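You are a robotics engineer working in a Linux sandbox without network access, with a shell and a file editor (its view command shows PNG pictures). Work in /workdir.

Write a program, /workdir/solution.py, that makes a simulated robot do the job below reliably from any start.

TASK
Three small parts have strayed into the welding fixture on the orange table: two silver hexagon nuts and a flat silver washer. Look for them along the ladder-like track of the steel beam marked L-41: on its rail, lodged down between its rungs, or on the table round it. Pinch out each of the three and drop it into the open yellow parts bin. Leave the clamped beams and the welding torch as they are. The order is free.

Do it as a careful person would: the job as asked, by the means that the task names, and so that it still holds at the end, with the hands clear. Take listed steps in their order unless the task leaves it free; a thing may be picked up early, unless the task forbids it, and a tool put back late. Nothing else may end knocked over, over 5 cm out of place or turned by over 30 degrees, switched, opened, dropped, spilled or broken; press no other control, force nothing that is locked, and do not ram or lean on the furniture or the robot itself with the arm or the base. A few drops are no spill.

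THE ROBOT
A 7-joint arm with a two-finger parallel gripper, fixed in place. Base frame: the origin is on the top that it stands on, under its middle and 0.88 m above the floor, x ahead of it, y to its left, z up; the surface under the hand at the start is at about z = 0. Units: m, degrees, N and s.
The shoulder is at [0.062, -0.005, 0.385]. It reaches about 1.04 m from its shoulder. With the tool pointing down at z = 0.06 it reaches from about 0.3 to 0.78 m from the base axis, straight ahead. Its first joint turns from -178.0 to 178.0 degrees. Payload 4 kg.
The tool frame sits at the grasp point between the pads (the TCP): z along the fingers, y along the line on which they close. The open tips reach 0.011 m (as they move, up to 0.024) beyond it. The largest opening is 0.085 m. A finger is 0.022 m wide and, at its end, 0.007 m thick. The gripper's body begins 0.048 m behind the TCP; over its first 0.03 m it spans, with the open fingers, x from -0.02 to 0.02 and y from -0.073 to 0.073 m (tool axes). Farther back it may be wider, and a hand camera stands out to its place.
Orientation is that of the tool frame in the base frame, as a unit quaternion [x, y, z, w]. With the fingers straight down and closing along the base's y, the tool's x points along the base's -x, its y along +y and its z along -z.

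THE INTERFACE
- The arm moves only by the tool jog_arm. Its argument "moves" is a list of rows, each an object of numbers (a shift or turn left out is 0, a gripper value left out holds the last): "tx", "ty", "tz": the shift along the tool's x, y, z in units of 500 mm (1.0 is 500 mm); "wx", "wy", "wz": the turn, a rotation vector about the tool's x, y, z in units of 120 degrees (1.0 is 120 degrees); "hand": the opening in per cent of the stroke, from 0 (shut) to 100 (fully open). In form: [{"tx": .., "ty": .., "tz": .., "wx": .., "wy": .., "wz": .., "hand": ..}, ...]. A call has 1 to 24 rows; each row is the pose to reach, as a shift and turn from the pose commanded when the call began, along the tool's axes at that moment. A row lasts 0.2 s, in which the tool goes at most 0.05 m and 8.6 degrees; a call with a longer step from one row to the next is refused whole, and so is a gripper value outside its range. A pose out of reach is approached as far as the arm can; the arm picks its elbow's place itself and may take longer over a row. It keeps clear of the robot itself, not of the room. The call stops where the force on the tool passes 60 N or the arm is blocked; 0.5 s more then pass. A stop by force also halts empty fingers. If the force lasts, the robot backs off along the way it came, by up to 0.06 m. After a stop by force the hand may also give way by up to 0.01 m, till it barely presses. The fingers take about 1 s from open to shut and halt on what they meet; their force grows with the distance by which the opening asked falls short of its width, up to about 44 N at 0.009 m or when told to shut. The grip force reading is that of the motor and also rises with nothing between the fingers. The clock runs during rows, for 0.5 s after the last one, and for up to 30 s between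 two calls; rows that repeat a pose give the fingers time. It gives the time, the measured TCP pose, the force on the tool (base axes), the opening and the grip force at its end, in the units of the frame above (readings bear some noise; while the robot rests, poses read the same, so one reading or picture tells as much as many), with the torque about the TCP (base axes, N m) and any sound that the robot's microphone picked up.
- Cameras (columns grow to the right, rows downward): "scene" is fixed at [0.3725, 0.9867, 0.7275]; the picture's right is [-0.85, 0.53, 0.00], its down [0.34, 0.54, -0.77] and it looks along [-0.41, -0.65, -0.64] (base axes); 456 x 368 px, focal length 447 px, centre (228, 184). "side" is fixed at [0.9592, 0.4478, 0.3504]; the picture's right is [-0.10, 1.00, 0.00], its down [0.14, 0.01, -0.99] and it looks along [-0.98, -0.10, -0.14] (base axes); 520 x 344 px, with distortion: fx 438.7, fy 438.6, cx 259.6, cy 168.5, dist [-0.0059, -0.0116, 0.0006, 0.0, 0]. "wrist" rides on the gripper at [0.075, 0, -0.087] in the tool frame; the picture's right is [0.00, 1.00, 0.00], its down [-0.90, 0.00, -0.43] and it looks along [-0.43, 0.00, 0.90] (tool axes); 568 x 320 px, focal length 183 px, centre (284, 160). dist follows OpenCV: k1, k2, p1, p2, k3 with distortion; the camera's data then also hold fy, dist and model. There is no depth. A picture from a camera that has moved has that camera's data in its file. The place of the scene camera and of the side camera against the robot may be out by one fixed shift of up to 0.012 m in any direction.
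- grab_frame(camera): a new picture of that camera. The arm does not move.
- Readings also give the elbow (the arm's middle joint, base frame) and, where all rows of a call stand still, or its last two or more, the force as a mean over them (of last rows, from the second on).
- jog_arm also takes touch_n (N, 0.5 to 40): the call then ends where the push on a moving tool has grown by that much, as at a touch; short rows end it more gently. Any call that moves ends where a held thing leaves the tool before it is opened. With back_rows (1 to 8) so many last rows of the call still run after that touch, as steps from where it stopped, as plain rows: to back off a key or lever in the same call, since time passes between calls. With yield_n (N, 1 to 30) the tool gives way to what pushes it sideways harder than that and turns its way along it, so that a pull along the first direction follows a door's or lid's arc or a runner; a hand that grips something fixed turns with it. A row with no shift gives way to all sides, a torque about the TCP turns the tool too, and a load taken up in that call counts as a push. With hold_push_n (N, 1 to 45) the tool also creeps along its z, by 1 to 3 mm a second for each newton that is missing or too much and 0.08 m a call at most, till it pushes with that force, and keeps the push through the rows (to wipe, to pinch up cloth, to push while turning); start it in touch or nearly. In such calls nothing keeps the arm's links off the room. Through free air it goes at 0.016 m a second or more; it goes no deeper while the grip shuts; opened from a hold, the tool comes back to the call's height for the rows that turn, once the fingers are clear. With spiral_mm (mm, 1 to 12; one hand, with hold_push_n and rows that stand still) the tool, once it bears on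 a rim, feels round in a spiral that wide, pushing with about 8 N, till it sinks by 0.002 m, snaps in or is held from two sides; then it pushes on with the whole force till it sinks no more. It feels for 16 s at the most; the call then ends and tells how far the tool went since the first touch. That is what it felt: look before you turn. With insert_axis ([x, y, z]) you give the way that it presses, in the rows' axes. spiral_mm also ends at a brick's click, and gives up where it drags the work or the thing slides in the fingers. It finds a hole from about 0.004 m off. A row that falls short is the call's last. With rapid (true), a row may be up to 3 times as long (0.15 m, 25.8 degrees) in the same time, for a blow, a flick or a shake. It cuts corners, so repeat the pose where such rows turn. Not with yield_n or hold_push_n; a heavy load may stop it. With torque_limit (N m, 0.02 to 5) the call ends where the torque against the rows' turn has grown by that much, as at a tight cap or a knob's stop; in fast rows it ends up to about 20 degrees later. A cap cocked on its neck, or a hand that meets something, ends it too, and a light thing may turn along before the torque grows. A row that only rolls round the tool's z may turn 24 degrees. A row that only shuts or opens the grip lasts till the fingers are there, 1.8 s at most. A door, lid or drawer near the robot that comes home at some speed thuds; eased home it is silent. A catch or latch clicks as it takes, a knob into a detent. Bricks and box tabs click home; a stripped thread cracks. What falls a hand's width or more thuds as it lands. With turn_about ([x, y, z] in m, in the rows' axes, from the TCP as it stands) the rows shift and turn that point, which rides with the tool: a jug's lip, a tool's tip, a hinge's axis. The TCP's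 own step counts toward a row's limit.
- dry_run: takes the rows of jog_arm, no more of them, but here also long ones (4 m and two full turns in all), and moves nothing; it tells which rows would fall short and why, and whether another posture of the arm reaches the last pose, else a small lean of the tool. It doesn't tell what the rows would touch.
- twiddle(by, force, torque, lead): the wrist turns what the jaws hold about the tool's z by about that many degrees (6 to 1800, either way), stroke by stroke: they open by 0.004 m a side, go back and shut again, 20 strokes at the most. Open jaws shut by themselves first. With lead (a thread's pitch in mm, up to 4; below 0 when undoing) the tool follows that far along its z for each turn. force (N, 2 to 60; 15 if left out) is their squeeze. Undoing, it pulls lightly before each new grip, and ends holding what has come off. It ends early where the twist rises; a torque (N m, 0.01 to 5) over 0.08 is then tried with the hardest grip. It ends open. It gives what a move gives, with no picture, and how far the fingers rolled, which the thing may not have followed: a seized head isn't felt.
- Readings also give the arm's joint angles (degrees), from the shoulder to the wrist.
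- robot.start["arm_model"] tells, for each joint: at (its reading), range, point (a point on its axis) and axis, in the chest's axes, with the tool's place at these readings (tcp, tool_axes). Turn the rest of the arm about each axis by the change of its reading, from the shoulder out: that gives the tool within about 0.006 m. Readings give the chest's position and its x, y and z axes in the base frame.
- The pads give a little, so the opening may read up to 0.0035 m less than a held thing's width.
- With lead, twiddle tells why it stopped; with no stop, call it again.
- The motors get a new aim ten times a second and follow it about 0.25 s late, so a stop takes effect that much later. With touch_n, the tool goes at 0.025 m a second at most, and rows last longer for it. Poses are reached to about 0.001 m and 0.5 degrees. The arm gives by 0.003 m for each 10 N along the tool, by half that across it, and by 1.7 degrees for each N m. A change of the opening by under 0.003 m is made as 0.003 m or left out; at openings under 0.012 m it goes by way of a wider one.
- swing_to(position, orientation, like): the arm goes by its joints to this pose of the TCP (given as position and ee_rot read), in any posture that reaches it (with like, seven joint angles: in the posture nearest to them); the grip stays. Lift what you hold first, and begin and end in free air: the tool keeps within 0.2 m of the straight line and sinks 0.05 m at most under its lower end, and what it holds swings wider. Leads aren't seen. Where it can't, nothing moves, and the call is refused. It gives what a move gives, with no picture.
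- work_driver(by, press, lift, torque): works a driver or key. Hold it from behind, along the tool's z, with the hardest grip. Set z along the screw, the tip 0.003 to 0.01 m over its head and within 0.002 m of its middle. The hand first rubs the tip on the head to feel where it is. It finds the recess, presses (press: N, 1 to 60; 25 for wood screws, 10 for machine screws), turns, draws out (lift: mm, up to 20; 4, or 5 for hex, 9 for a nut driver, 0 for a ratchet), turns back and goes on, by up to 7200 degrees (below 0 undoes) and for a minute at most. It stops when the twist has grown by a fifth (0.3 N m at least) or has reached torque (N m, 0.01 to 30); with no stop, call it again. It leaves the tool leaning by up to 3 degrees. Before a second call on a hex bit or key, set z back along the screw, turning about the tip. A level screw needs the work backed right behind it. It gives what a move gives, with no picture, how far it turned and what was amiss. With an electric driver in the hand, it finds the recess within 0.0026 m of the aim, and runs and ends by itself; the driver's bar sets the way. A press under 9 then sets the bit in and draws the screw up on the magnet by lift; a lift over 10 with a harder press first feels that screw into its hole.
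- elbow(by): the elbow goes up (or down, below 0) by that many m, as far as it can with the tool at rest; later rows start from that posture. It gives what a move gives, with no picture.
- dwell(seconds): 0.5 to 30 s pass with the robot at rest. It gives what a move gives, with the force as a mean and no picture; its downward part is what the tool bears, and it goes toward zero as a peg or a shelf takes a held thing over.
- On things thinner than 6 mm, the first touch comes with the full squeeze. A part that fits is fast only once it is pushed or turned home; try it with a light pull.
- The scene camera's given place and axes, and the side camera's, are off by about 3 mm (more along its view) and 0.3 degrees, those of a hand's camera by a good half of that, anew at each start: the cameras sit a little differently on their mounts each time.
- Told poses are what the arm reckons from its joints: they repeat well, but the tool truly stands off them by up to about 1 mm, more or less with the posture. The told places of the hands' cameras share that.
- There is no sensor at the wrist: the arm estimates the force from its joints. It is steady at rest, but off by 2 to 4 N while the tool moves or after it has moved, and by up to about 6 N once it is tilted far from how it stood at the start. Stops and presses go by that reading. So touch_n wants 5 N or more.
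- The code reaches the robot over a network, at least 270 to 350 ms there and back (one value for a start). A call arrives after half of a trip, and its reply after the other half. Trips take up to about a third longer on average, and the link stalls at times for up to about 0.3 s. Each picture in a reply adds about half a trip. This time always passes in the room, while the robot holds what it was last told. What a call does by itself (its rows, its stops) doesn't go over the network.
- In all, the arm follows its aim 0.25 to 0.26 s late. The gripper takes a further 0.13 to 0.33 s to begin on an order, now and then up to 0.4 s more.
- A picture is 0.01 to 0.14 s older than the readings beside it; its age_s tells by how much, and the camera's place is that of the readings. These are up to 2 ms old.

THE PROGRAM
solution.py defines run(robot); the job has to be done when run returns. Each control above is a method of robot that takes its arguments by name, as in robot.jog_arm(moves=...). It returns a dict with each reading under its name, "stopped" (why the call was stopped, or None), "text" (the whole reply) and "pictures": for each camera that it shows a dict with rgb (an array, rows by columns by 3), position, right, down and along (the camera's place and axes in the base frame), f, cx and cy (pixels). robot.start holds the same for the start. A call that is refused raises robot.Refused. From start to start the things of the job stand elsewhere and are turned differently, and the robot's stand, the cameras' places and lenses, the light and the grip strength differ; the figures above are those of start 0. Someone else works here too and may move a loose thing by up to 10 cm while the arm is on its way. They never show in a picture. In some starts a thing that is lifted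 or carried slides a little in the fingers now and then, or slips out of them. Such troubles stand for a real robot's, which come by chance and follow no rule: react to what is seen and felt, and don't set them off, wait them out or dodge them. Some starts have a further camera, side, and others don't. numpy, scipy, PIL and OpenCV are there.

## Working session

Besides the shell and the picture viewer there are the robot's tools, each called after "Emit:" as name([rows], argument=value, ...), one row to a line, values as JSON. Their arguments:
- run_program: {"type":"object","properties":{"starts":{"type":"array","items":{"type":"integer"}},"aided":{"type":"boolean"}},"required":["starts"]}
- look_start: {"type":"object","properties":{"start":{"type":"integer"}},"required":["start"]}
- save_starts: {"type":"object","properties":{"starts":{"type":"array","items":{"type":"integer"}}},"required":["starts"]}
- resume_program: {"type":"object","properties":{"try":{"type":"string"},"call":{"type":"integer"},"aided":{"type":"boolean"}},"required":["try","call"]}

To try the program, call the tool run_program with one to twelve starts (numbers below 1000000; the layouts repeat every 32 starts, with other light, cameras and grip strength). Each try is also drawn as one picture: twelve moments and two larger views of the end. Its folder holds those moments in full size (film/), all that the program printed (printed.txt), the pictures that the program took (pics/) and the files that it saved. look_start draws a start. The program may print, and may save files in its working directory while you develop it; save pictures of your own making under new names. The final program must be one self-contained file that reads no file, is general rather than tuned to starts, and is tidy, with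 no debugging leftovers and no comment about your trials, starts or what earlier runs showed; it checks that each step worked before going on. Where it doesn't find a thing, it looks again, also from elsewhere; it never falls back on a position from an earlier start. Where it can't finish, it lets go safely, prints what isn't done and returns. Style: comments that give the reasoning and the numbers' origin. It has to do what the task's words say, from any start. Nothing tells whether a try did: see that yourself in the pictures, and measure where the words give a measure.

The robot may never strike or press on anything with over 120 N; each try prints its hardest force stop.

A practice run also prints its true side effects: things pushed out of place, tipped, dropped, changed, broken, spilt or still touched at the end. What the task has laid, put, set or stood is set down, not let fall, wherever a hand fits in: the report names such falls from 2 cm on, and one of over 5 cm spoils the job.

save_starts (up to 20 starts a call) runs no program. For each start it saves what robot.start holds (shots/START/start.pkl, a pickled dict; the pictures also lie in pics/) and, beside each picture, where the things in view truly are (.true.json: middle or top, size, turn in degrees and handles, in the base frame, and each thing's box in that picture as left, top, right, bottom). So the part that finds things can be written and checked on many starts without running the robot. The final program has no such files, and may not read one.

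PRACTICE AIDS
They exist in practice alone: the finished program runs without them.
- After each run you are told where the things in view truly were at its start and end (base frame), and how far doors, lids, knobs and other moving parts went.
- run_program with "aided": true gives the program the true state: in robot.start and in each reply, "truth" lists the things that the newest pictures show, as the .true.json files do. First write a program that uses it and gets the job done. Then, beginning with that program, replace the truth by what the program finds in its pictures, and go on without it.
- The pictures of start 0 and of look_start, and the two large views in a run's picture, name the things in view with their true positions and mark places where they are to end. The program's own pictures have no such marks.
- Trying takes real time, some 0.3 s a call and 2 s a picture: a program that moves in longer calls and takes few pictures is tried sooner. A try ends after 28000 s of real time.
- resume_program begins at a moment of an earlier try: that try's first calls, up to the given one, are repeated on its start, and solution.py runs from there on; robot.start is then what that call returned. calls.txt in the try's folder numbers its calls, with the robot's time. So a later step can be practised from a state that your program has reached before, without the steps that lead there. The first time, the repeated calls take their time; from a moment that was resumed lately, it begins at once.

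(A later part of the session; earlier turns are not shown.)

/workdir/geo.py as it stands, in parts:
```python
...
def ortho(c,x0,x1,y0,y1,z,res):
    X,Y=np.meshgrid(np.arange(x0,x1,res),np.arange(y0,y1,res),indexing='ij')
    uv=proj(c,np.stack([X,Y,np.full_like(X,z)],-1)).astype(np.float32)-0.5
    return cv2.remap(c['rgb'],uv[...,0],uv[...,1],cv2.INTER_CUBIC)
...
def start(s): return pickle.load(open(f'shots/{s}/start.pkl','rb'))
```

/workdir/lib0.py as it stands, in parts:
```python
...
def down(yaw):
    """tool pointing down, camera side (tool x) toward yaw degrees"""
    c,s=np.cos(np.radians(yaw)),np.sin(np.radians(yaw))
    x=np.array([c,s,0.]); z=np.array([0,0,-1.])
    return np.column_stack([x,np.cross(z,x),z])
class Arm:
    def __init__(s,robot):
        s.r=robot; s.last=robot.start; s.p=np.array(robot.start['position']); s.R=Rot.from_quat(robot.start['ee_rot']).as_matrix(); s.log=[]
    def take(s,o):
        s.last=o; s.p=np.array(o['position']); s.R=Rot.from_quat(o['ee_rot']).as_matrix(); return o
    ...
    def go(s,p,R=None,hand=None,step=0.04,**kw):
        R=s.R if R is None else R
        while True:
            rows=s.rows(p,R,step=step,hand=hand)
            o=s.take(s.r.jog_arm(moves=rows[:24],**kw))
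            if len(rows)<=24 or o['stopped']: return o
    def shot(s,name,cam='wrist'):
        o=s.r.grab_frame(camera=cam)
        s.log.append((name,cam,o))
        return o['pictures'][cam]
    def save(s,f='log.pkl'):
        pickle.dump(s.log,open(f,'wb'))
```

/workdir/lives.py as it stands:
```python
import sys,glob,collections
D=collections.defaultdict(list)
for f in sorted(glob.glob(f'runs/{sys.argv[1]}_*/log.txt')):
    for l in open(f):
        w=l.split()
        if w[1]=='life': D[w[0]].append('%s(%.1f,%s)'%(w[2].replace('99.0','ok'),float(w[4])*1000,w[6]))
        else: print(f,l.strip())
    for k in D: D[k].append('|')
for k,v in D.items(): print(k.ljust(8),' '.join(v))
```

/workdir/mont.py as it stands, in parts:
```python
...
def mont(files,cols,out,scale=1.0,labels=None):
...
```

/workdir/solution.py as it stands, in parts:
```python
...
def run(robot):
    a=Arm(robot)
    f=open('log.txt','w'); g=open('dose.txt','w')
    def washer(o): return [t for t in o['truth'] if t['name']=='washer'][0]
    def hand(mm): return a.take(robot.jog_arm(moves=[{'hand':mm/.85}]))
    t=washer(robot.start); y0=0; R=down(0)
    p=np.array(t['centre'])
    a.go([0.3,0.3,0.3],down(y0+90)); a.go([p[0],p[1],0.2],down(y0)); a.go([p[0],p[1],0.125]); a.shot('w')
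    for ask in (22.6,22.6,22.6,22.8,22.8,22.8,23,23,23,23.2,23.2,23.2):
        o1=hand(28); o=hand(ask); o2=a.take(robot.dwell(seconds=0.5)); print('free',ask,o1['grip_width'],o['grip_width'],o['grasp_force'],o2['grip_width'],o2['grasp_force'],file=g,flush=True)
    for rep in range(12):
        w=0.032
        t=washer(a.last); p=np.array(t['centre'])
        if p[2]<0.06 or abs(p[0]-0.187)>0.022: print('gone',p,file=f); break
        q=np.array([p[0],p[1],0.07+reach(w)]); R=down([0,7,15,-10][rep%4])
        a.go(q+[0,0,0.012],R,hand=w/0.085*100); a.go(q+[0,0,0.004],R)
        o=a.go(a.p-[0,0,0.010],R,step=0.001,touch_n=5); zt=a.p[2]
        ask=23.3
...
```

Emit:
run_program(starts=[0,1,3], aided=true)

```text
start 0: the program ran to its end; ended at 989 s after 590 calls; force stops 0; side effects: none; picture: runs/008_start0/film.png
truly, at the start (base frame, m): nut middle [0.235, 0.45, 0.004], turned -90.0 degrees; parts bin middle [-0.009, 0.538, 0.063], turned -178.0 degrees; nut middle [0.202, 0.615, 0.074], turned -90.0 degrees; washer middle [0.192, 0.315, 0.071], turned -90.0 degrees; side pusher pad middle [0.307, 0.215, 0.05], slid to 0.001 (shut -0.022, open 0.003)
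truly, at the end (base frame, m): nut middle [0.235, 0.45, 0.004], turned -90.0 degrees; parts bin middle [-0.009, 0.538, 0.063], turned -178.0 degrees; nut middle [0.187, 0.689, 0.074], turned -72.0 degrees; washer middle [0.187, 0.311, 0.071], turned -94.0 degrees; side pusher pad middle [0.307, 0.675, 0.05], slid to 0.001 (shut -0.022, open 0.003); steel beam workpiece middle [0.222, 0.465, 0.045], turned -90.0 degrees
truly, parts that move: side pusher pad slides from -22 (shut) to 3 (open) mm: 1 at the start, 1 to 1 on the way, 1 at the end; welding torch trigger slides from 0 (shut) to 4 (open) mm: -0 at the start, -0 to -0 on the way, -0 at the end; side pusher valve lever turns from -50 (shut) to 50 (open) degrees: 50 at the start, 50 to 50 on the way, 50 at the end; clamp piston rod slides from -4 (shut) to 50 (open) mm: -0.1 at the start, -0.1 to -0.1 on the way, -0.1 at the end

start 1: the program ran to its end; ended at 971 s after 618 calls; force stops 0; side effects: none; picture: runs/008_start1/film.png
truly, at the start (base frame, m): nut middle [0.235, 0.4, 0.004], turned -90.0 degrees; parts bin middle [0.001, 0.617, 0.063], turned -85.0 degrees; nut middle [0.202, 0.565, 0.074], turned -90.0 degrees; washer middle [0.192, 0.265, 0.071], turned -90.0 degrees
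truly, at the end (base frame, m): nut middle [0.235, 0.4, 0.004], turned -90.0 degrees; parts bin middle [0.001, 0.617, 0.063], turned -85.0 degrees; nut middle [0.187, 0.69, 0.074], turned -162.0 degrees; washer middle [0.187, 0.489, 0.071], turned -86.0 degrees; side pusher pad middle [0.307, 0.625, 0.05], slid to 0.001 (shut -0.022, open 0.003); steel beam workpiece middle [0.222, 0.415, 0.045], turned -90.0 degrees; toggle clamp arm middle [0.131, 0.995, 0.133], turned to -0.1 degrees (shut -3.0, open 78.0); clamp piston rod middle [0.04, 0.995, 0.088], slid to -0.0001 (shut -0.004, open 0.05)
truly, parts that move: side pusher pad slides from -22 (shut) to 3 (open) mm: 1 at the start, 1 to 1 on the way, 1 at the end; toggle clamp arm turns from -3 (shut) to 78 (open) degrees: -0.1 at the start, -0.1 to -0.1 on the way, -0.1 at the end; clamp piston rod slides from -4 (shut) to 50 (open) mm: -0.1 at the start, -0.1 to -0.1 on the way, -0.1 at the end

start 3: the program ran to its end; ended at 987 s after 607 calls; force stops 0; side effects: none; picture: runs/008_start3/film.png
truly, at the start (base frame, m): nut middle [0.235, 0.45, 0.004], turned -90.0 degrees; parts bin middle [0.001, 0.578, 0.063], turned -66.0 degrees; nut middle [0.202, 0.615, 0.074], turned -90.0 degrees; washer middle [0.192, 0.315, 0.071], turned -90.0 degrees
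truly, at the end (base frame, m): nut middle [0.235, 0.45, 0.004], turned -90.0 degrees; parts bin middle [0.001, 0.578, 0.063], turned -66.0 degrees; nut middle [0.188, 0.69, 0.074], turned -96.0 degrees; washer middle [0.187, 0.491, 0.071], turned -42.0 degrees; side pusher pad middle [0.307, 0.675, 0.05], slid to 0.001 (shut -0.022, open 0.003); steel beam workpiece middle [0.222, 0.465, 0.045], turned -90.0 degrees; steel beam workpiece middle [0.572, 0.465, 0.045], turned -90.0 degrees
truly, parts that move: side pusher pad slides from -22 (shut) to 3 (open) mm: 1 at the start, 1 to 1 on the way, 1 at the end; welding torch trigger slides from 0 (shut) to 4 (open) mm: -0 at the start, -0 to -0 on the way, -0 at the end; clamp piston rod slides from -4 (shut) to 50 (open) mm: -0.1 at the start, -0.1 to -0.1 on the way, -0.1 at the end
```

```bash
cd /workdir; python3 lives.py 008; for s in 0 1; do grep free runs/008_start$s/dose.txt | awk '{printf "%s:%s/%s ",$2,$4*1000,$5}'; echo; done;  for s in 0 1 3; do grep -v free runs/008_start$s/dose.txt | awk 'NF{printf "%s>%s/%s(%s) ",$2,$5*1000,$6,$4} !NF{print ""}'; done
```

```text
light    ok(24.1,2.5) ok(23.4,3.1) ok(23.4,2.9) ok(24.1,1.3) ok(24.1,2.9) ok(23.4,2.4) ok(23.4,1.5) ok(24.1,5.0) ok(24.1,1.4) 5.7(23.4,9.5) ok(23.4,2.9) ok(24.1,8.2) | ok(23.9,2.2) ok(23.7,2.0) ok(23.2,2.0) ok(23.7,1.5) ok(23.9,1.6) 5.5(23.9,2.0) 4.2(23.2,1.9) ok(23.2,1.8) ok(23.9,2.0) ok(23.9,1.9) ok(23.2,7.9) ok(23.2,1.6) | ok(24.0,1.7) ok(23.6,2.2) ok(23.2,2.3) ok(23.6,2.8) ok(24.0,7.7) ok(23.6,2.0) ok(24.0,1.7) ok(23.6,2.5) ok(23.2,8.3) ok(23.6,2.2) 16.9(24.0,2.4) ok(24.0,2.3) |
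flat     ok(16.1,16.1) ok(16.1,16.1) ok(16.1,16.1) ok(16.1,16.1) | 1.2(0.0,0.0) ok(16.1,16.1) ok(16.3,16.1) ok(16.1,16.1) | ok(15.9,15.9) ok(15.9,15.9) ok(15.9,15.9) ok(15.9,15.9) |
corner   ok(18.9,16.4) ok(18.9,17.8) ok(18.9,18.9) ok(18.9,16.4) | ok(18.9,18.9) ok(18.9,18.9) ok(18.9,17.9) ok(18.9,16.3) | ok(18.8,18.8) ok(18.8,18.8) ok(18.8,18.8) ok(18.8,18.8) |
corner5  ok(18.5,17.8) ok(18.5,18.5) ok(18.5,16.4) ok(18.5,18.5) | ok(18.4,18.4) ok(18.4,16.1) ok(18.4,16.1) ok(18.4,16.1) | ok(18.4,18.4) ok(18.4,18.4) ok(18.4,18.4) ok(18.4,18.4) |
22.6:23.1/0.1 22.6:23.1/0.1 22.6:23.1/0.0 22.8:23.1/0.1 22.8:23.1/0.0 22.8:23.1/0.1 23:23.1/0.0 23:23.1/0.0 23:23.1/0.2 23.2:23.1/0.0 23.2:23.1/0.1 23.2:23.1/0.1 
22.6:22.8/0.0 22.6:22.8/0.0 22.6:22.8/0.1 22.8:22.8/0.1 22.8:22.8/0.1 22.8:22.8/0.0 23:22.8/0.0 23:22.8/0.0 23:22.8/0.1 23.2:22.8/0.1 23.2:22.8/0.0 23.2:22.8/0.0 
23.30>24.1/2.5(2.2) 
23.30>24.1/0.2(1.0) 23.55>24.1/0.4(0.2) 23.55>24.1/0.5(0.6) 23.55>24.1/0.2(0.3) 23.55>23.4/0.0(0.1) 22.85>23.4/3.1(3.4) 
23.30>23.4/0.4(0.2) 22.85>23.4/2.9(3.8) 
23.30>24.1/1.3(1.8) 
23.30>24.1/0.1(0.1) 23.55>24.1/2.9(2.4) 
23.30>24.1/0.7(0.1) 23.55>23.4/0.0(0.0) 22.85>23.4/2.4(2.7) 
23.30>23.4/1.5(1.3) 
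23.30>24.1/0.7(1.2) 23.55>24.1/0.5(0.6) 23.55>24.1/0.1(0.0) 23.55>24.1/5.0(5.7) 
23.30>24.1/1.4(1.6) 
23.30>23.4/9.5(8.7) 
23.30>23.4/2.9(2.0) 
23.30>24.1/0.9(1.1) 23.55>24.1/0.1(0.1) 23.55>24.1/0.3(0.7) 23.55>24.1/0.1(0.4) 23.55>24.1/0.2(0.3) 23.55>24.1/0.1(0.6) 23.55>24.1/8.2(7.8) 
23.30>23.9/2.2(2.1) 
23.30>23.9/0.4(0.1) 23.35>23.7/2.0(1.4) 
23.30>23.7/0.8(0.2) 23.15>23.2/1.2(0.8) 22.65>23.2/0.0(0.1) 22.65>23.2/0.2(0.3) 22.65>23.2/0.1(0.2) 22.65>23.2/0.5(0.1) 22.65>23.2/2.0(1.4) 
23.30>23.7/0.8(0.5) 23.15>23.7/1.5(1.9) 
23.30>23.9/1.6(1.4) 
23.30>23.9/2.0(1.6) 
23.30>23.2/0.5(0.5) 22.65>23.2/1.9(1.2) 
23.30>23.7/0.7(0.1) 23.15>23.7/0.0(0.0) 23.15>23.7/0.4(0.1) 23.15>23.7/0.0(0.1) 23.15>23.7/0.0(1.1) 23.15>23.2/0.0(0.1) 22.65>23.2/1.8(1.5) 
23.30>23.9/1.0(1.6) 23.35>23.9/0.4(0.3) 23.35>23.9/0.1(0.2) 23.35>23.9/2.0(1.7) 
23.30>23.9/0.1(0.6) 23.35>23.9/1.9(1.9) 
23.30>23.9/0.2(0.2) 23.35>23.9/0.3(0.3) 23.35>23.7/0.4(0.1) 23.15>23.7/0.5(0.0) 23.15>23.2/7.9(7.3) 
23.30>23.7/1.2(1.5) 23.15>23.7/0.0(0.2) 23.15>23.7/0.0(0.1) 23.15>23.7/0.0(0.0) 23.15>23.7/0.1(0.1) 23.15>23.2/1.0(0.0) 22.65>23.2/1.6(1.7) 
23.30>24/0.2(0.4) 23.45>24/1.7(2.1) 
23.30>23.6/2.2(1.9) 
23.30>23.6/0.0(0.1) 23.05>23.2/0.2(0.1) 22.65>23.2/2.3(2.4) 
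23.30>23.6/0.9(1.2) 23.05>23.6/2.8(2.6) 
23.30>24/1.1(1.5) 23.45>24/7.7(7.3) 
23.30>24/0.8(1.1) 23.45>24/0.8(0.5) 23.45>23.6/0.8(0.6) 23.05>23.6/2.0(1.5) 
23.30>24/1.7(1.1) 
23.30>23.6/2.5(1.9) 
23.30>23.6/0.3(0.2) 23.05>23.6/0.3(0.9) 23.05>23.6/0.1(0.7) 23.05>23.2/10.7(10.3) 22.65>23.2/0.7(0.9) 22.65>23.2/8.3(8.4) 
23.30>24/0.0(0.0) 23.45>24/0.2(0.3) 23.45>23.6/0.1(0.3) 23.05>23.6/2.2(2.5) 
23.30>24/0.6(1.3) 23.45>24/0.8(0.6) 23.45>24/0.1(0.6) 23.45>24/2.4(2.1) 
23.30>24/2.3(2.1) 
```

```bash
cd /workdir; cat lib0.py > solution.py; cat >> solution.py <<'E'
def reach(w): return 0.011+np.sqrt(0.0575**2-(0.037-(0.085-w)/2)**2)-0.044
def wrap(a): return (a+180)%360-180
def run(robot):
    a=Arm(robot); f=open('log.txt','w'); ev=open('events.txt','w')
    def rep(t,o): print(t,o['time'],o['position'],o['force'],o['grip_width'],o['grasp_force'],[round(j) for j in o['joint angles']],o['stopped'],[l for l in o['text'].split('\n') if 'hear' in l],file=f,flush=True)
    def event(*x): print(a.last['time'],*x,file=ev,flush=True)
    def truth(): return a.log[-1][2]['truth']
    def hand(mm): return a.take(robot.jog_arm(moves=[{'hand':mm/.85}]))
    T=robot.start['truth']
    parts=[t for t in T if t['name'] in('nut','washer')]
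    binn=[t for t in T if t['name']=='parts bin'][0]
    A=abs(parts[0]['yaw']+90)<10
    along=np.array([0,1,0.]) if A else np.array([1,0,0.]); across=np.array([1,0,0.]) if A else np.array([0,-1,0.])
    y0=0 if A else -90
    def goto(p,yaw,hand=None):
        az0=np.degrees(np.arctan2(a.p[1],a.p[0]-.06)); az1=np.degrees(np.arctan2(p[1],p[0]-.06))
        c=az0+wrap(np.degrees(np.arctan2(a.R[1,0],a.R[0,0]))-az0); t=az1+wrap(yaw-az1)
        if abs(t-c)>150:
            a.go((a.p+np.array(p))/2,down((c+t)/2),hand=hand)
        return a.go(p,down(yaw),hand=hand)
    def look(p,h,yaw,name):
        R=down(yaw); q=np.array([p[0],p[1],h])-0.075*R[:,0]
        o=goto(q,yaw); rep(name,o); a.shot(name)
    def near(name,p):
        c=[t for t in truth() if t['name']==name and np.linalg.norm(np.array(t['centre'])-p)<0.15]
        if not c: event('not in truth',name); return np.array(p)
        t=min(c,key=lambda t:np.linalg.norm(np.array(t['centre'])-p))
        if np.linalg.norm(np.array(t['centre'])-p)>0.002: event('MOVED',a.log[-1][0],name,p,t['centre'],t['yaw'],t['tilt'])
        return np.array(t['centre'])
    B=np.array(binn['centre'])
    look(along*0.45+across*0.12,0.40,y0,'high'); B=near('parts bin',B)
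    look(along*0.35+across*0.24,0.25,y0,'survey1')
    look(along*0.6+across*0.24,0.25,y0,'survey2'); B=near('parts bin',B)
    try:
      for t in sorted(parts,key=lambda t:-t['centre'][2]):
        p=np.array(t['centre']); nm=t['name']
        look(p,0.16,y0+150,nm+'_a'); p=near(nm,p)
        look(p,0.16,y0,nm+'_b'); p=near(nm,p)
        floor=0.07 if p[2]>0.05 else 0.
        w=0.032 if nm=='washer' else 0.028
        yaw=y0+(30 if nm=='nut' and floor else 0)
        off=-along*0.002 if not floor else 0
        o=goto(np.array([p[0],p[1],0.125])+off,yaw,hand=w/0.085*100); a.shot(nm+'_pre'); p=near(nm,p)
        o=a.go(np.array([p[0],p[1],floor+reach(w)+0.006])+off,down(yaw),touch_n=8); rep('low',o)
        o=a.go(a.p-[0,0,0.012],step=0.001,touch_n=5); rep('touch',o)
        if nm=='washer':
            for ask in (23.3,23.1,22.9,22.9,22.7,22.7):
                o=hand(ask)
                if 1<o['grasp_force']<7: break
                hand(28)
        else: o=hand(0)
        rep('shut',o); a.shot(nm+'_shut'); p=near(nm,p)
        o=a.go([a.p[0],a.p[1],0.17],step=0.03); rep('lift',o); a.shot(nm+'_lift')
        if o['stopped']: event(nm,'lift',o['position'],o['stopped'][:50])
        q=B.copy(); q[2]=0.17
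        r=np.hypot(q[0]-.06,q[1]); 
        if r>0.71: q[:2]=[.06,0]+(q[:2]-[.06,0])*0.71/r
        o=goto(q,yaw); rep('overbin',o); a.shot(nm+'_bin'); B=near('parts bin',B)
        if o['stopped']: event(nm,'carry',o['position'],o['stopped'][:50])
        c=min([t for t in truth() if t['name']==nm],key=lambda t:np.linalg.norm(t['centre']-a.p),default=None)
        if c is None or np.linalg.norm(c['centre']-a.p+[0,0,0.022])>0.004: event(nm,'rel',c and (c['centre'],c['tilt']),a.p,o['grip_width'])
        o=a.go([q[0],q[1],0.13]); rep('down',o)
        if o['stopped']: event(nm,'down',o['position'],o['stopped'][:50])
        o=hand(40); rep('open',o)
        o=a.go(q+[0,0,0.03]); a.shot(nm+'_after')
      look(B*[1,1,0]*min(1,0.68/np.linalg.norm(B)),0.28,y0,'bin'); a.shot('end','scene')
    finally:
        a.save()
E
```

```text
(no output)
```

Emit:
run_program(starts=[2,4,5,6,7,8,9,11,24,25,29,30], aided=true)

```text
start 2: the program ran to its end; ended at 112 s after 70 calls; force stops 0; side effects: none; picture: runs/009_start2/film.png
truly, at the start (base frame, m): nut middle [0.235, 0.45, 0.004], turned -90.0 degrees; parts bin middle [-0.008, 0.767, 0.063], turned -144.0 degrees; nut middle [0.202, 0.615, 0.074], turned -90.0 degrees; washer middle [0.192, 0.315, 0.071], turned -90.0 degrees; steel beam workpiece middle [0.222, 0.465, 0.045], turned -90.0 degrees; side pusher pad middle [0.307, 0.215, 0.05], slid to 0.001 (shut -0.022, open 0.003); side pusher pad middle [0.307, 0.675, 0.05], slid to 0.001 (shut -0.022, open 0.003)
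truly, at the end (base frame, m): nut middle [-0.003, 0.706, 0.019], turned -96.0 degrees; parts bin middle [-0.008, 0.767, 0.063], turned -144.0 degrees; nut middle [-0.002, 0.707, 0.008], turned -90.0 degrees; washer middle [-0.001, 0.708, 0.013], turned -90.0 degrees; steel beam workpiece middle [0.222, 0.465, 0.045], turned -90.0 degrees; clamp piston rod middle [0.04, 1.045, 0.088], slid to -0.0001 (shut -0.004, open 0.05); toggle clamp arm middle [0.131, 1.045, 0.133], turned to -0.1 degrees (shut -3.0, open 78.0)
truly, parts that move: side pusher pad slides from -22 (shut) to 3 (open) mm: 1 at the start, 1 to 1 on the way, 1 at the end; toggle clamp arm turns from -3 (shut) to 78 (open) degrees: -0.1 at the start, -0.1 to -0.1 on the way, -0.1 at the end; clamp piston rod slides from -4 (shut) to 50 (open) mm: -0.1 at the start, -0.1 to -0.1 on the way, -0.1 at the end

start 4: the program ran to its end; ended at 105 s after 67 calls; force stops 0; side effects: none; picture: runs/009_start4/film.png
truly, at the start (base frame, m): nut middle [0.235, 0.4, 0.004], turned -90.0 degrees; parts bin middle [0.052, 0.641, 0.063], turned 169.0 degrees; nut middle [0.202, 0.565, 0.074], turned -90.0 degrees; washer middle [0.192, 0.265, 0.071], turned -90.0 degrees; steel beam workpiece middle [0.222, 0.415, 0.045], turned -90.0 degrees
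truly, at the end (base frame, m): nut middle [0.046, 0.691, 0.011], turned -89.0 degrees; parts bin middle [0.046, 0.691, 0.063], turned 169.0 degrees; nut middle [0.052, 0.64, 0.008], turned -90.0 degrees; washer middle [0.046, 0.691, 0.005], turned -89.0 degrees; clamp piston rod middle [0.04, 0.995, 0.088], slid to -0.0001 (shut -0.004, open 0.05); toggle clamp arm middle [0.131, 0.995, 0.133], turned to -0.1 degrees (shut -3.0, open 78.0); side pusher pad middle [0.307, 0.625, 0.05], slid to 0.001 (shut -0.022, open 0.003); steel beam workpiece middle [0.222, 0.415, 0.045], turned -90.0 degrees
truly, parts that move: side pusher pad slides from -22 (shut) to 3 (open) mm: 1 at the start, 1 to 1 on the way, 1 at the end; toggle clamp arm turns from -3 (shut) to 78 (open) degrees: -0.1 at the start, -0.1 to -0.1 on the way, -0.1 at the end; clamp piston rod slides from -4 (shut) to 50 (open) mm: -0.1 at the start, -0.1 to -0.1 on the way, -0.1 at the end; side pusher valve lever turns from -50 (shut) to 50 (open) degrees: 50 at the start, 50 to 50 on the way, 50 at the end

start 5: the program ran to its end; ended at 114 s after 69 calls; force stops 0; side effects: none; picture: runs/009_start5/film.png
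truly, at the start (base frame, m): nut middle [0.235, 0.4, 0.004], turned -90.0 degrees; parts bin middle [0.01, 0.732, 0.063], turned 45.0 degrees; nut middle [0.202, 0.565, 0.074], turned -90.0 degrees; washer middle [0.192, 0.265, 0.071], turned -90.0 degrees; steel beam workpiece middle [0.222, 0.415, 0.045], turned -90.0 degrees; side pusher pad middle [0.307, 0.165, 0.05], slid to 0.001 (shut -0.022, open 0.003)
truly, at the end (base frame, m): nut middle [0.011, 0.709, 0.019], turned -59.0 degrees; parts bin middle [0.01, 0.732, 0.063], turned 45.0 degrees; nut middle [0.013, 0.705, 0.008], turned -87.0 degrees; washer middle [0.011, 0.709, 0.013], turned -89.0 degrees; clamp piston rod middle [0.04, 0.995, 0.088], slid to -0.0001 (shut -0.004, open 0.05); toggle clamp arm middle [0.131, 0.995, 0.133], turned to -0.1 degrees (shut -3.0, open 78.0); side pusher pad middle [0.307, 0.625, 0.05], slid to 0.001 (shut -0.022, open 0.003); steel beam workpiece middle [0.222, 0.415, 0.045], turned -90.0 degrees
truly, parts that move: side pusher pad slides from -22 (shut) to 3 (open) mm: 1 at the start, 1 to 1 on the way, 1 at the end; toggle clamp arm turns from -3 (shut) to 78 (open) degrees: -0.1 at the start, -0.1 to -0.1 on the way, -0.1 at the end; clamp piston rod slides from -4 (shut) to 50 (open) mm: -0.1 at the start, -0.1 to -0.1 on the way, -0.1 at the end; side pusher valve lever turns from -50 (shut) to 50 (open) degrees: 50 at the start, 50 to 50 on the way, 50 at the end

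start 6: the program ran to its end; ended at 107 s after 66 calls; force stops 0; side effects: none; picture: runs/009_start6/film.png
truly, at the start (base frame, m): nut middle [0.235, 0.4, 0.004], turned -90.0 degrees; parts bin middle [0.004, 0.781, 0.063], turned -175.0 degrees; nut middle [0.202, 0.565, 0.074], turned -90.0 degrees; washer middle [0.192, 0.265, 0.071], turned -90.0 degrees; side pusher pad middle [0.307, 0.165, 0.05], slid to 0.001 (shut -0.022, open 0.003); steel beam workpiece middle [0.221, 0.415, 0.045], turned -90.0 degrees; steel beam workpiece middle [0.571, 0.415, 0.045], turned -90.0 degrees
truly, at the end (base frame, m): nut middle [0.01, 0.708, 0.019], turned -90.0 degrees; parts bin middle [0.004, 0.781, 0.063], turned -175.0 degrees; nut middle [0.011, 0.709, 0.008], turned -90.0 degrees; washer middle [0.009, 0.709, 0.013], turned -89.0 degrees; clamp piston rod middle [0.04, 0.995, 0.088], slid to -0.0001 (shut -0.004, open 0.05); toggle clamp arm middle [0.131, 0.995, 0.133], turned to -0.1 degrees (shut -3.0, open 78.0); steel beam workpiece middle [0.221, 0.415, 0.045], turned -90.0 degrees
truly, parts that move: side pusher pad slides from -22 (shut) to 3 (open) mm: 1 at the start, 1 to 1 on the way, 1 at the end; toggle clamp arm turns from -3 (shut) to 78 (open) degrees: -0.1 at the start, -0.1 to -0.1 on the way, -0.1 at the end; clamp piston rod slides from -4 (shut) to 50 (open) mm: -0.1 at the start, -0.1 to -0.1 on the way, -0.1 at the end; side pusher valve lever turns from -50 (shut) to 50 (open) degrees: 50 at the start, 50 to 50 on the way, 50 at the end

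start 7: the program ran to its end; ended at 117 s after 68 calls; force stops 0; side effects: none; picture: runs/009_start7/film.png
truly, at the start (base frame, m): nut middle [0.235, 0.4, 0.004], turned -90.0 degrees; parts bin middle [-0.006, 0.746, 0.063], turned -171.0 degrees; nut middle [0.202, 0.565, 0.074], turned -90.0 degrees; washer middle [0.192, 0.265, 0.071], turned -90.0 degrees; steel beam workpiece middle [0.221, 0.415, 0.045], turned -90.0 degrees; side pusher pad middle [0.307, 0.625, 0.05], slid to 0.001 (shut -0.022, open 0.003); side pusher pad middle [0.307, 0.165, 0.05], slid to 0.001 (shut -0.022, open 0.003)
truly, at the end (base frame, m): nut middle [-0.001, 0.707, 0.019], turned -89.0 degrees; parts bin middle [-0.006, 0.746, 0.063], turned -171.0 degrees; nut middle [-0.004, 0.707, 0.008], turned -90.0 degrees; washer middle [-0.002, 0.707, 0.013], turned -91.0 degrees; clamp piston rod middle [0.04, 0.995, 0.088], slid to -0.0001 (shut -0.004, open 0.05); toggle clamp arm middle [0.131, 0.995, 0.133], turned to -0.1 degrees (shut -3.0, open 78.0)
truly, parts that move: side pusher pad slides from -22 (shut) to 3 (open) mm: 1 at the start, 1 to 1 on the way, 1 at the end; toggle clamp arm turns from -3 (shut) to 78 (open) degrees: -0.1 at the start, -0.1 to -0.1 on the way, -0.1 at the end; clamp piston rod slides from -4 (shut) to 50 (open) mm: -0.1 at the start, -0.1 to -0.1 on the way, -0.1 at the end; welding torch trigger slides from 0 (shut) to 4 (open) mm: -0 at the start, -0 to -0 on the way, -0 at the end; side pusher valve lever turns from -50 (shut) to 50 (open) degrees: 50 at the start, 50 to 50 on the way, 50 at the end

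start 8: the program ran to its end; ended at 108 s after 66 calls; force stops 0; side effects: none; picture: runs/009_start8/film.png
truly, at the start (base frame, m): nut middle [0.235, 0.4, 0.004], turned -90.0 degrees; parts bin middle [0.013, 0.706, 0.063], turned -140.0 degrees; nut middle [0.202, 0.565, 0.074], turned -90.0 degrees; washer middle [0.192, 0.265, 0.071], turned -90.0 degrees; steel beam workpiece middle [0.221, 0.415, 0.045], turned -90.0 degrees; side pusher pad middle [0.307, 0.165, 0.05], slid to 0.001 (shut -0.022, open 0.003); side pusher pad middle [0.307, 0.625, 0.05], slid to 0.001 (shut -0.022, open 0.003)
truly, at the end (base frame, m): nut middle [0.013, 0.706, 0.019], turned -87.0 degrees; parts bin middle [0.013, 0.706, 0.063], turned -140.0 degrees; nut middle [0.012, 0.705, 0.008], turned -100.0 degrees; washer middle [0.012, 0.706, 0.013], turned -90.0 degrees; clamp piston rod middle [0.04, 0.995, 0.088], slid to -0.0001 (shut -0.004, open 0.05); toggle clamp arm middle [0.131, 0.995, 0.133], turned to -0.1 degrees (shut -3.0, open 78.0); side pusher pad middle [0.307, 0.625, 0.05], slid to 0.001 (shut -0.022, open 0.003); steel beam workpiece middle [0.221, 0.415, 0.045], turned -90.0 degrees
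truly, parts that move: side pusher pad slides from -22 (shut) to 3 (open) mm: 1 at the start, 1 to 1 on the way, 1 at the end; toggle clamp arm turns from -3 (shut) to 78 (open) degrees: -0.1 at the start, -0.1 to -0.1 on the way, -0.1 at the end; clamp piston rod slides from -4 (shut) to 50 (open) mm: -0.1 at the start, -0.1 to -0.1 on the way, -0.1 at the end

start 9: the program ran to its end; ended at 106 s after 67 calls; force stops 0; side effects: none; picture: runs/009_start9/film.png
truly, at the start (base frame, m): nut middle [0.235, 0.4, 0.004], turned -90.0 degrees; parts bin middle [0.006, 0.544, 0.063], turned 72.0 degrees; nut middle [0.202, 0.565, 0.074], turned -90.0 degrees; washer middle [0.192, 0.265, 0.071], turned -90.0 degrees; steel beam workpiece middle [0.572, 0.415, 0.045], turned -90.0 degrees; side pusher pad middle [0.307, 0.165, 0.05], slid to 0.001 (shut -0.022, open 0.003); side pusher pad middle [0.657, 0.165, 0.05], slid to 0.001 (shut -0.022, open 0.003); steel beam workpiece middle [0.222, 0.415, 0.045], turned -90.0 degrees
truly, at the end (base frame, m): nut middle [0.05, 0.516, 0.008], turned -60.0 degrees; parts bin middle [0.006, 0.544, 0.063], turned 72.0 degrees; nut middle [0.055, 0.573, 0.008], turned -165.0 degrees; washer middle [0.005, 0.544, 0.005], turned -90.0 degrees; steel beam workpiece middle [0.222, 0.415, 0.045], turned -90.0 degrees; side pusher pad middle [0.307, 0.625, 0.05], slid to 0.001 (shut -0.022, open 0.003)
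truly, parts that move: side pusher pad slides from -22 (shut) to 3 (open) mm: 1 at the start, 1 to 1 on the way, 1 at the end; toggle clamp arm turns from -3 (shut) to 78 (open) degrees: -0.1 at the start, -0.1 to -0.1 on the way, -0.1 at the end; clamp piston rod slides from -4 (shut) to 50 (open) mm: -0.1 at the start, -0.1 to -0.1 on the way, -0.1 at the end; welding torch trigger slides from 0 (shut) to 4 (open) mm: -0 at the start, -0 to -0 on the way, -0 at the end; side pusher valve lever turns from -50 (shut) to 50 (open) degrees: 50 at the start, 50 to 50 on the way, 50 at the end

start 11: the program ran to its end; ended at 110 s after 68 calls; force stops 0; side effects: none; picture: runs/009_start11/film.png
truly, at the start (base frame, m): nut middle [0.235, 0.4, 0.004], turned -90.0 degrees; parts bin middle [0.022, 0.607, 0.063], turned 13.0 degrees; nut middle [0.202, 0.565, 0.074], turned -90.0 degrees; washer middle [0.192, 0.265, 0.071], turned -90.0 degrees; steel beam workpiece middle [0.222, 0.415, 0.045], turned -90.0 degrees; side pusher pad middle [0.307, 0.625, 0.05], slid to 0.001 (shut -0.022, open 0.003); side pusher pad middle [0.307, 0.165, 0.05], slid to 0.001 (shut -0.022, open 0.003)
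truly, at the end (base frame, m): nut middle [0.023, 0.606, 0.011], turned -90.0 degrees; parts bin middle [0.022, 0.607, 0.063], turned 13.0 degrees; nut middle [0.037, 0.579, 0.008], turned -90.0 degrees; washer middle [0.023, 0.607, 0.005], turned -90.0 degrees; steel beam workpiece middle [0.222, 0.415, 0.045], turned -90.0 degrees; side pusher pad middle [0.307, 0.625, 0.05], slid to 0.001 (shut -0.022, open 0.003); clamp piston rod middle [0.04, 0.995, 0.088], slid to -0.0001 (shut -0.004, open 0.05)
truly, parts that move: side pusher pad slides from -22 (shut) to 3 (open) mm: 1 at the start, 1 to 1 on the way, 1 at the end; toggle clamp arm turns from -3 (shut) to 78 (open) degrees: -0.1 at the start, -0.1 to -0.1 on the way, -0.1 at the end; clamp piston rod slides from -4 (shut) to 50 (open) mm: -0.1 at the start, -0.1 to -0.1 on the way, -0.1 at the end

start 24: the program ran to its end; ended at 113 s after 68 calls; force stops 0; side effects: none; picture: runs/009_start24/film.png
truly, at the start (base frame, m): nut middle [0.4, -0.235, 0.004], turned 180.0 degrees; parts bin middle [0.725, 0.035, 0.063], turned -81.0 degrees; nut middle [0.565, -0.202, 0.074], turned 180.0 degrees; washer middle [0.265, -0.192, 0.071], turned 180.0 degrees
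truly, at the end (base frame, m): nut middle [0.726, 0.036, 0.011], turned -178.0 degrees; parts bin middle [0.725, 0.035, 0.063], turned -81.0 degrees; nut middle [0.769, 0.021, 0.008], turned 9.0 degrees; washer middle [0.726, 0.035, 0.005], turned -180.0 degrees; clamp piston rod middle [0.995, -0.04, 0.088], slid to -0.0001 (shut -0.004, open 0.05)
truly, parts that move: side pusher pad slides from -22 (shut) to 3 (open) mm: 1 at the start, 1 to 1 on the way, 1 at the end; clamp piston rod slides from -4 (shut) to 50 (open) mm: -0.1 at the start, -0.1 to -0.1 on the way, -0.1 at the end; toggle clamp arm turns from -3 (shut) to 78 (open) degrees: -0.1 at the start, -0.1 to -0.1 on the way, -0.1 at the end; welding torch trigger slides from 0 (shut) to 4 (open) mm: -0 at the start, -0 to -0 on the way, -0 at the end; side pusher valve lever turns from -50 (shut) to 50 (open) degrees: 50 at the start, 50 to 50 on the way, 50 at the end

start 25: the program ran to its end; ended at 116 s after 69 calls; force stops 0; side effects: none; picture: runs/009_start25/film.png
truly, at the start (base frame, m): nut middle [0.235, 0.35, 0.004], turned -90.0 degrees; parts bin middle [0.027, 0.706, 0.063], turned 11.0 degrees; nut middle [0.202, 0.515, 0.074], turned -90.0 degrees; washer middle [0.192, 0.215, 0.071], turned -90.0 degrees; steel beam workpiece middle [0.222, 0.365, 0.045], turned -90.0 degrees; side pusher pad middle [0.307, 0.575, 0.05], slid to 0.001 (shut -0.022, open 0.003)
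truly, at the end (base frame, m): nut middle [0.025, 0.707, 0.019], turned -89.0 degrees; parts bin middle [0.027, 0.706, 0.063], turned 11.0 degrees; nut middle [0.03, 0.707, 0.008], turned -86.0 degrees; washer middle [0.026, 0.707, 0.013], turned -90.0 degrees; clamp piston rod middle [0.04, 0.945, 0.088], slid to -0.0001 (shut -0.004, open 0.05); toggle clamp arm middle [0.131, 0.945, 0.133], turned to -0.1 degrees (shut -3.0, open 78.0); side pusher pad middle [0.307, 0.575, 0.05], slid to 0.001 (shut -0.022, open 0.003)
truly, parts that move: side pusher pad slides from -22 (shut) to 3 (open) mm: 1 at the start, 1 to 1 on the way, 1 at the end; toggle clamp arm turns from -3 (shut) to 78 (open) degrees: -0.1 at the start, -0.1 to -0.1 on the way, -0.1 at the end; clamp piston rod slides from -4 (shut) to 50 (open) mm: -0.1 at the start, -0.1 to -0.1 on the way, -0.1 at the end; side pusher valve lever turns from -50 (shut) to 50 (open) degrees: 50 at the start, 50 to 50 on the way, 50 at the end

start 29: the program ran to its end; ended at 114 s after 65 calls; force stops 0; side effects: none; picture: runs/009_start29/film.png
truly, at the start (base frame, m): nut middle [0.235, 0.35, 0.004], turned -90.0 degrees; parts bin middle [0.027, 0.676, 0.063], turned -170.0 degrees; nut middle [0.202, 0.515, 0.074], turned -90.0 degrees; washer middle [0.192, 0.215, 0.071], turned -90.0 degrees
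truly, at the end (base frame, m): nut middle [0.055, 0.677, 0.012], turned -130.0 degrees; parts bin middle [0.027, 0.676, 0.063], turned -170.0 degrees; nut middle [0.027, 0.676, 0.008], turned -90.0 degrees; washer middle [0.029, 0.655, 0.005], turned -87.0 degrees; clamp piston rod middle [0.04, 0.945, 0.088], slid to -0.0001 (shut -0.004, open 0.05); toggle clamp arm middle [0.131, 0.945, 0.133], turned to -0.1 degrees (shut -3.0, open 78.0); side pusher pad middle [0.307, 0.575, 0.05], slid to 0.001 (shut -0.022, open 0.003)
truly, parts that move: side pusher pad slides from -22 (shut) to 3 (open) mm: 1 at the start, 1 to 1 on the way, 1 at the end; toggle clamp arm turns from -3 (shut) to 78 (open) degrees: -0.1 at the start, -0.1 to -0.1 on the way, -0.1 at the end; clamp piston rod slides from -4 (shut) to 50 (open) mm: -0.1 at the start, -0.1 to -0.1 on the way, -0.1 at the end; side pusher valve lever turns from -50 (shut) to 50 (open) degrees: 50 at the start, 50 to 50 on the way, 50 at the end

start 30: the program ran to its end; ended at 113 s after 66 calls; force stops 0; side effects: none; picture: runs/009_start30/film.png
truly, at the start (base frame, m): nut middle [0.4, -0.235, 0.004], turned -180.0 degrees; parts bin middle [0.803, 0.03, 0.063], turned 81.0 degrees; nut middle [0.565, -0.202, 0.074], turned -180.0 degrees; washer middle [0.265, -0.192, 0.071], turned -180.0 degrees; steel beam workpiece middle [0.415, -0.571, 0.045], turned -180.0 degrees; side pusher pad middle [0.165, -0.307, 0.05], slid to 0.001 (shut -0.022, open 0.003); steel beam workpiece middle [0.415, -0.221, 0.045], turned -180.0 degrees; side pusher pad middle [0.165, -0.657, 0.05], slid to 0.001 (shut -0.022, open 0.003); side pusher pad middle [0.625, -0.307, 0.05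], slid to 0.001 (shut -0.022, open 0.003)
truly, at the end (base frame, m): nut middle [0.768, 0.03, 0.019], turned 180.0 degrees; parts bin middle [0.803, 0.03, 0.063], turned 80.0 degrees; nut middle [0.769, 0.03, 0.008], turned 179.0 degrees; washer middle [0.769, 0.029, 0.013], turned 179.0 degrees; clamp piston rod middle [0.995, -0.04, 0.088], slid to -0.0001 (shut -0.004, open 0.05); toggle clamp arm middle [0.995, -0.131, 0.133], turned to -0.1 degrees (shut -3.0, open 78.0)
truly, parts that move: side pusher pad slides from -22 (shut) to 3 (open) mm: 1 at the start, 1 to 1 on the way, 1 at the end; toggle clamp arm turns from -3 (shut) to 78 (open) degrees: -0.1 at the start, -0.1 to -0.1 on the way, -0.1 at the end; clamp piston rod slides from -4 (shut) to 50 (open) mm: -0.1 at the start, -0.1 to -0.1 on the way, -0.1 at the end; side pusher valve lever turns from -50 (shut) to 50 (open) degrees: 50 at the start, 50 to 50 on the way, 50 at the end
```

```bash
cd /workdir; for d in runs/009_*; do echo $d; cat $d/events.txt; done
```

```text
runs/009_start11
94.8 MOVED nut_shut nut [0.235 0.4   0.004] [0.235, 0.398, 0.004] -90.0 0
runs/009_start2
53.1 MOVED washer_pre washer [0.192 0.315 0.071] [0.184, 0.345, 0.071] -90.0 0
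98.8 MOVED nut_shut nut [0.235 0.45  0.004] [0.235, 0.448, 0.004] -90.0 0
runs/009_start24
27.2 MOVED nut_pre nut [ 0.565 -0.202  0.074] [0.587, -0.181, 0.074] -179.0 0
runs/009_start25
runs/009_start29
runs/009_start30
runs/009_start4
37.1 MOVED nut_bin parts bin [0.052 0.641 0.063] [0.046, 0.691, 0.063] 169.0 0
runs/009_start5
99.6 MOVED nut_shut nut [0.235 0.4   0.004] [0.235, 0.398, 0.004] -90.0 0
runs/009_start6
94.0 MOVED nut_shut nut [0.235 0.4   0.004] [0.235, 0.398, 0.004] -90.0 0
runs/009_start7
56.8 MOVED washer_pre washer [0.192 0.265 0.071] [0.187, 0.34, 0.071] -90.0 0
103.7 MOVED nut_shut nut [0.235 0.4   0.004] [0.235, 0.398, 0.004] -90.0 0
runs/009_start8
93.5 MOVED nut_shut nut [0.235 0.4   0.004] [0.235, 0.398, 0.004] -90.0 0
runs/009_start9
98.6 nut carry [0.0066, 0.5432, 0.1706] stopped in row 7: the held thing left the tool; th
98.6 nut rel ([0.05, 0.516, 0.008], 0) [0.0066 0.5432 0.1706] 0.0
```

```bash
cd /workdir; cat > data.py <<'E'
import pickle,glob,numpy as np
def logs(pat='runs/009_*'):
    for d in sorted(glob.glob(pat),key=lambda d:int(d.split('start')[1])):
        yield int(d.split('start')[1]), pickle.load(open(d+'/log.pkl','rb'))
E
python3 -c "
from geo import *; from data import *; from mont import *
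rows=[]
for s,L in logs():
    ims=[]
    for n,c,o in L:
        if c!='wrist' or not (n.startswith('survey1') or n[-2:] in('_a','_b') or n.endswith('pre')): continue
        p=o['pictures'][c]
        T=[t for t in o['truth'] if t['name'] in('nut','washer')]
        if not n.startswith('survey'): T=[min(T,key=lambda t:np.linalg.norm(np.array(t['centre'])[:2]-o['position'][:2]))]
        for t in T:
            x,y,_=t['centre']; r=0.025
            ims.append(ortho(p,x-r,x+r-1e-6,y-r,y+r-1e-6,t['foot_top_z'][1],0.0005)[:,:,::-1].copy())
    rows+= (ims+[ims[0]*0]*12)[:12]
mont(rows,12,'my/a.png',1.0)
"
```

```text
Traceback (most recent call last):
  File "<string>", line 10, in <module>
    if not n.startswith('survey'): T=[min(T,key=lambda t:np.linalg.norm(np.array(t['centre'])[:2]-o['position'][:2]))]
                                      ~~~^^^^^^^^^^^^^^^^^^^^^^^^^^^^^^^^^^^^^^^^^^^^^^^^^^^^^^^^^^^^^^^^^^^^^^^^^^^^
  File "<string>", line 10, in <lambda>
    if not n.startswith('survey'): T=[min(T,key=lambda t:np.linalg.norm(np.array(t['centre'])[:2]-o['position'][:2]))]
                                                                                                  ~^^^^^^^^^^^^
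KeyError: 'position'
```

View /workdir/my/a.png

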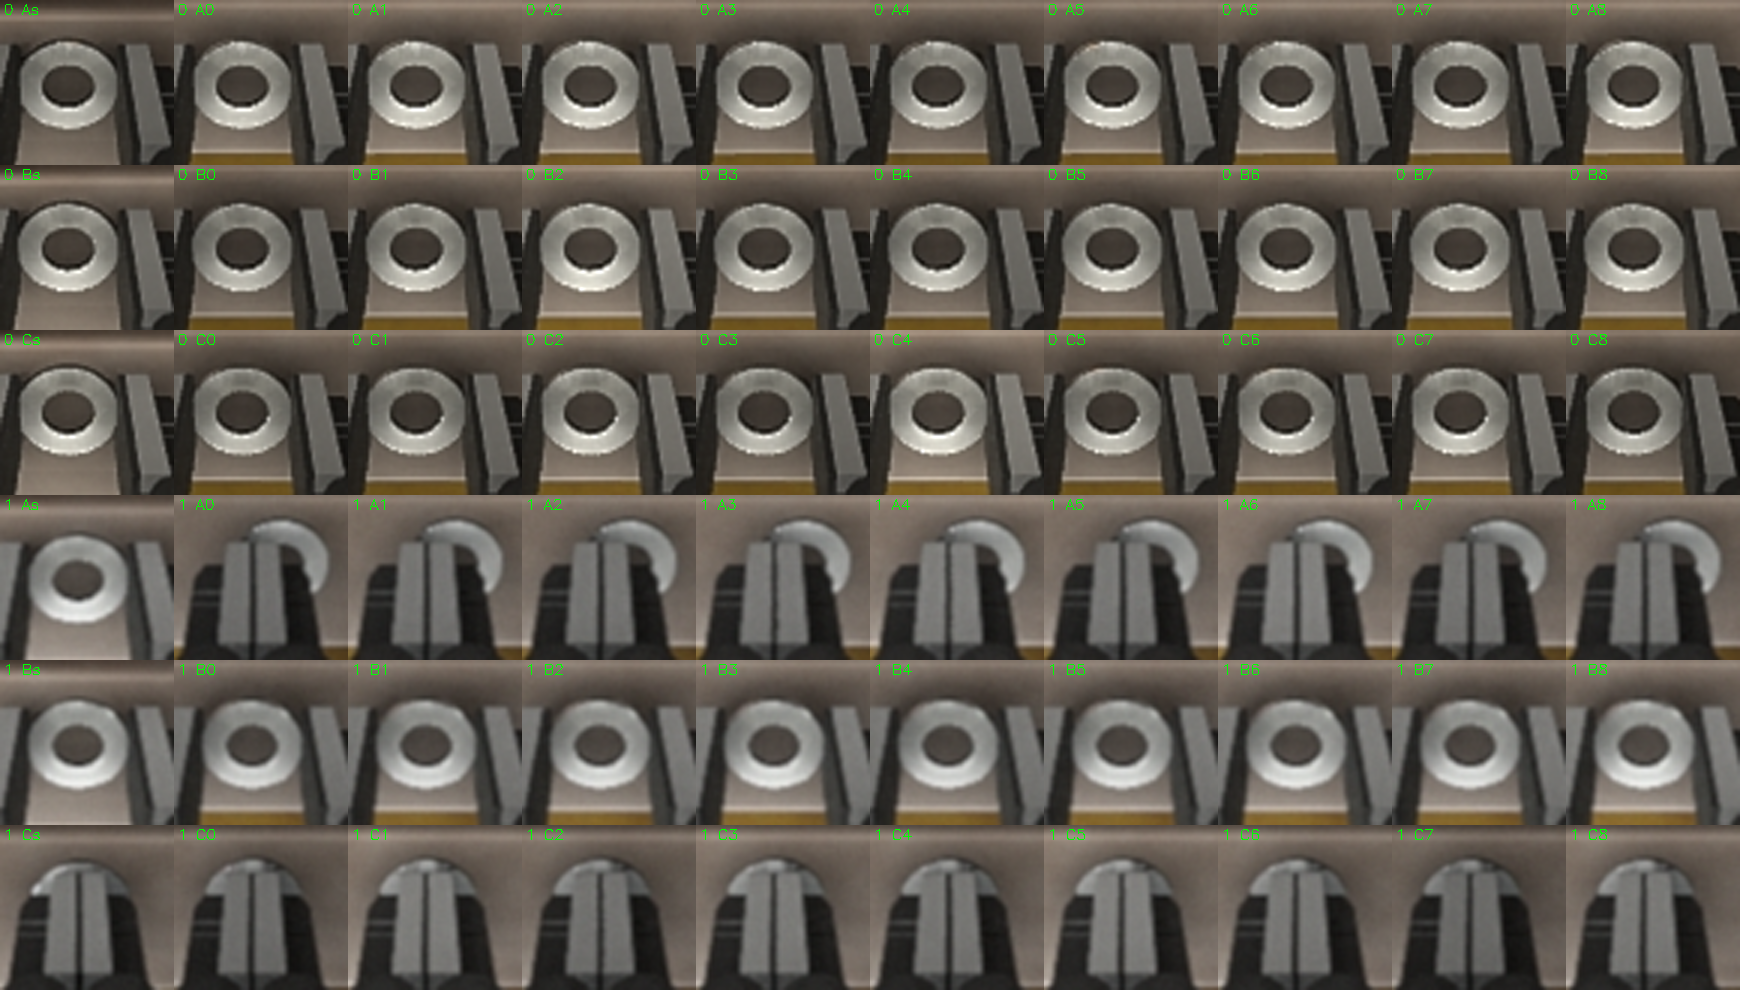

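```bash
cd /workdir; python3 -c "
from geo import *; from data import *; from mont import *
rows=[]
for s,L in logs():
    ims=[]
    for n,c,o in L:
        if c!='wrist' or not (n.startswith('survey1') or n[-2:] in('_a','_b') or n.endswith('pre')): continue
        p=o['pictures'][c]
        T=[t for t in o['truth'] if t['name'] in('nut','washer')]
        if not n.startswith('survey'): T=[min(T,key=lambda t:np.linalg.norm(np.array(t['centre'])[:2]-p['position'][:2]))]
        for t in T:
            x,y,_=t['centre']; r=0.025
            ims.append(ortho(p,x-r,x+r-1e-6,y-r,y+r-1e-6,t['foot_top_z'][1],0.0005)[:,:,::-1].copy())
    rows+= (ims+[ims[0]*0]*12)[:12]
mont(rows,12,'my/a.png',1.0); print(list(o))
"
```

```text
['stopped', 'text', 'taken', 'truth', 'pictures']
```

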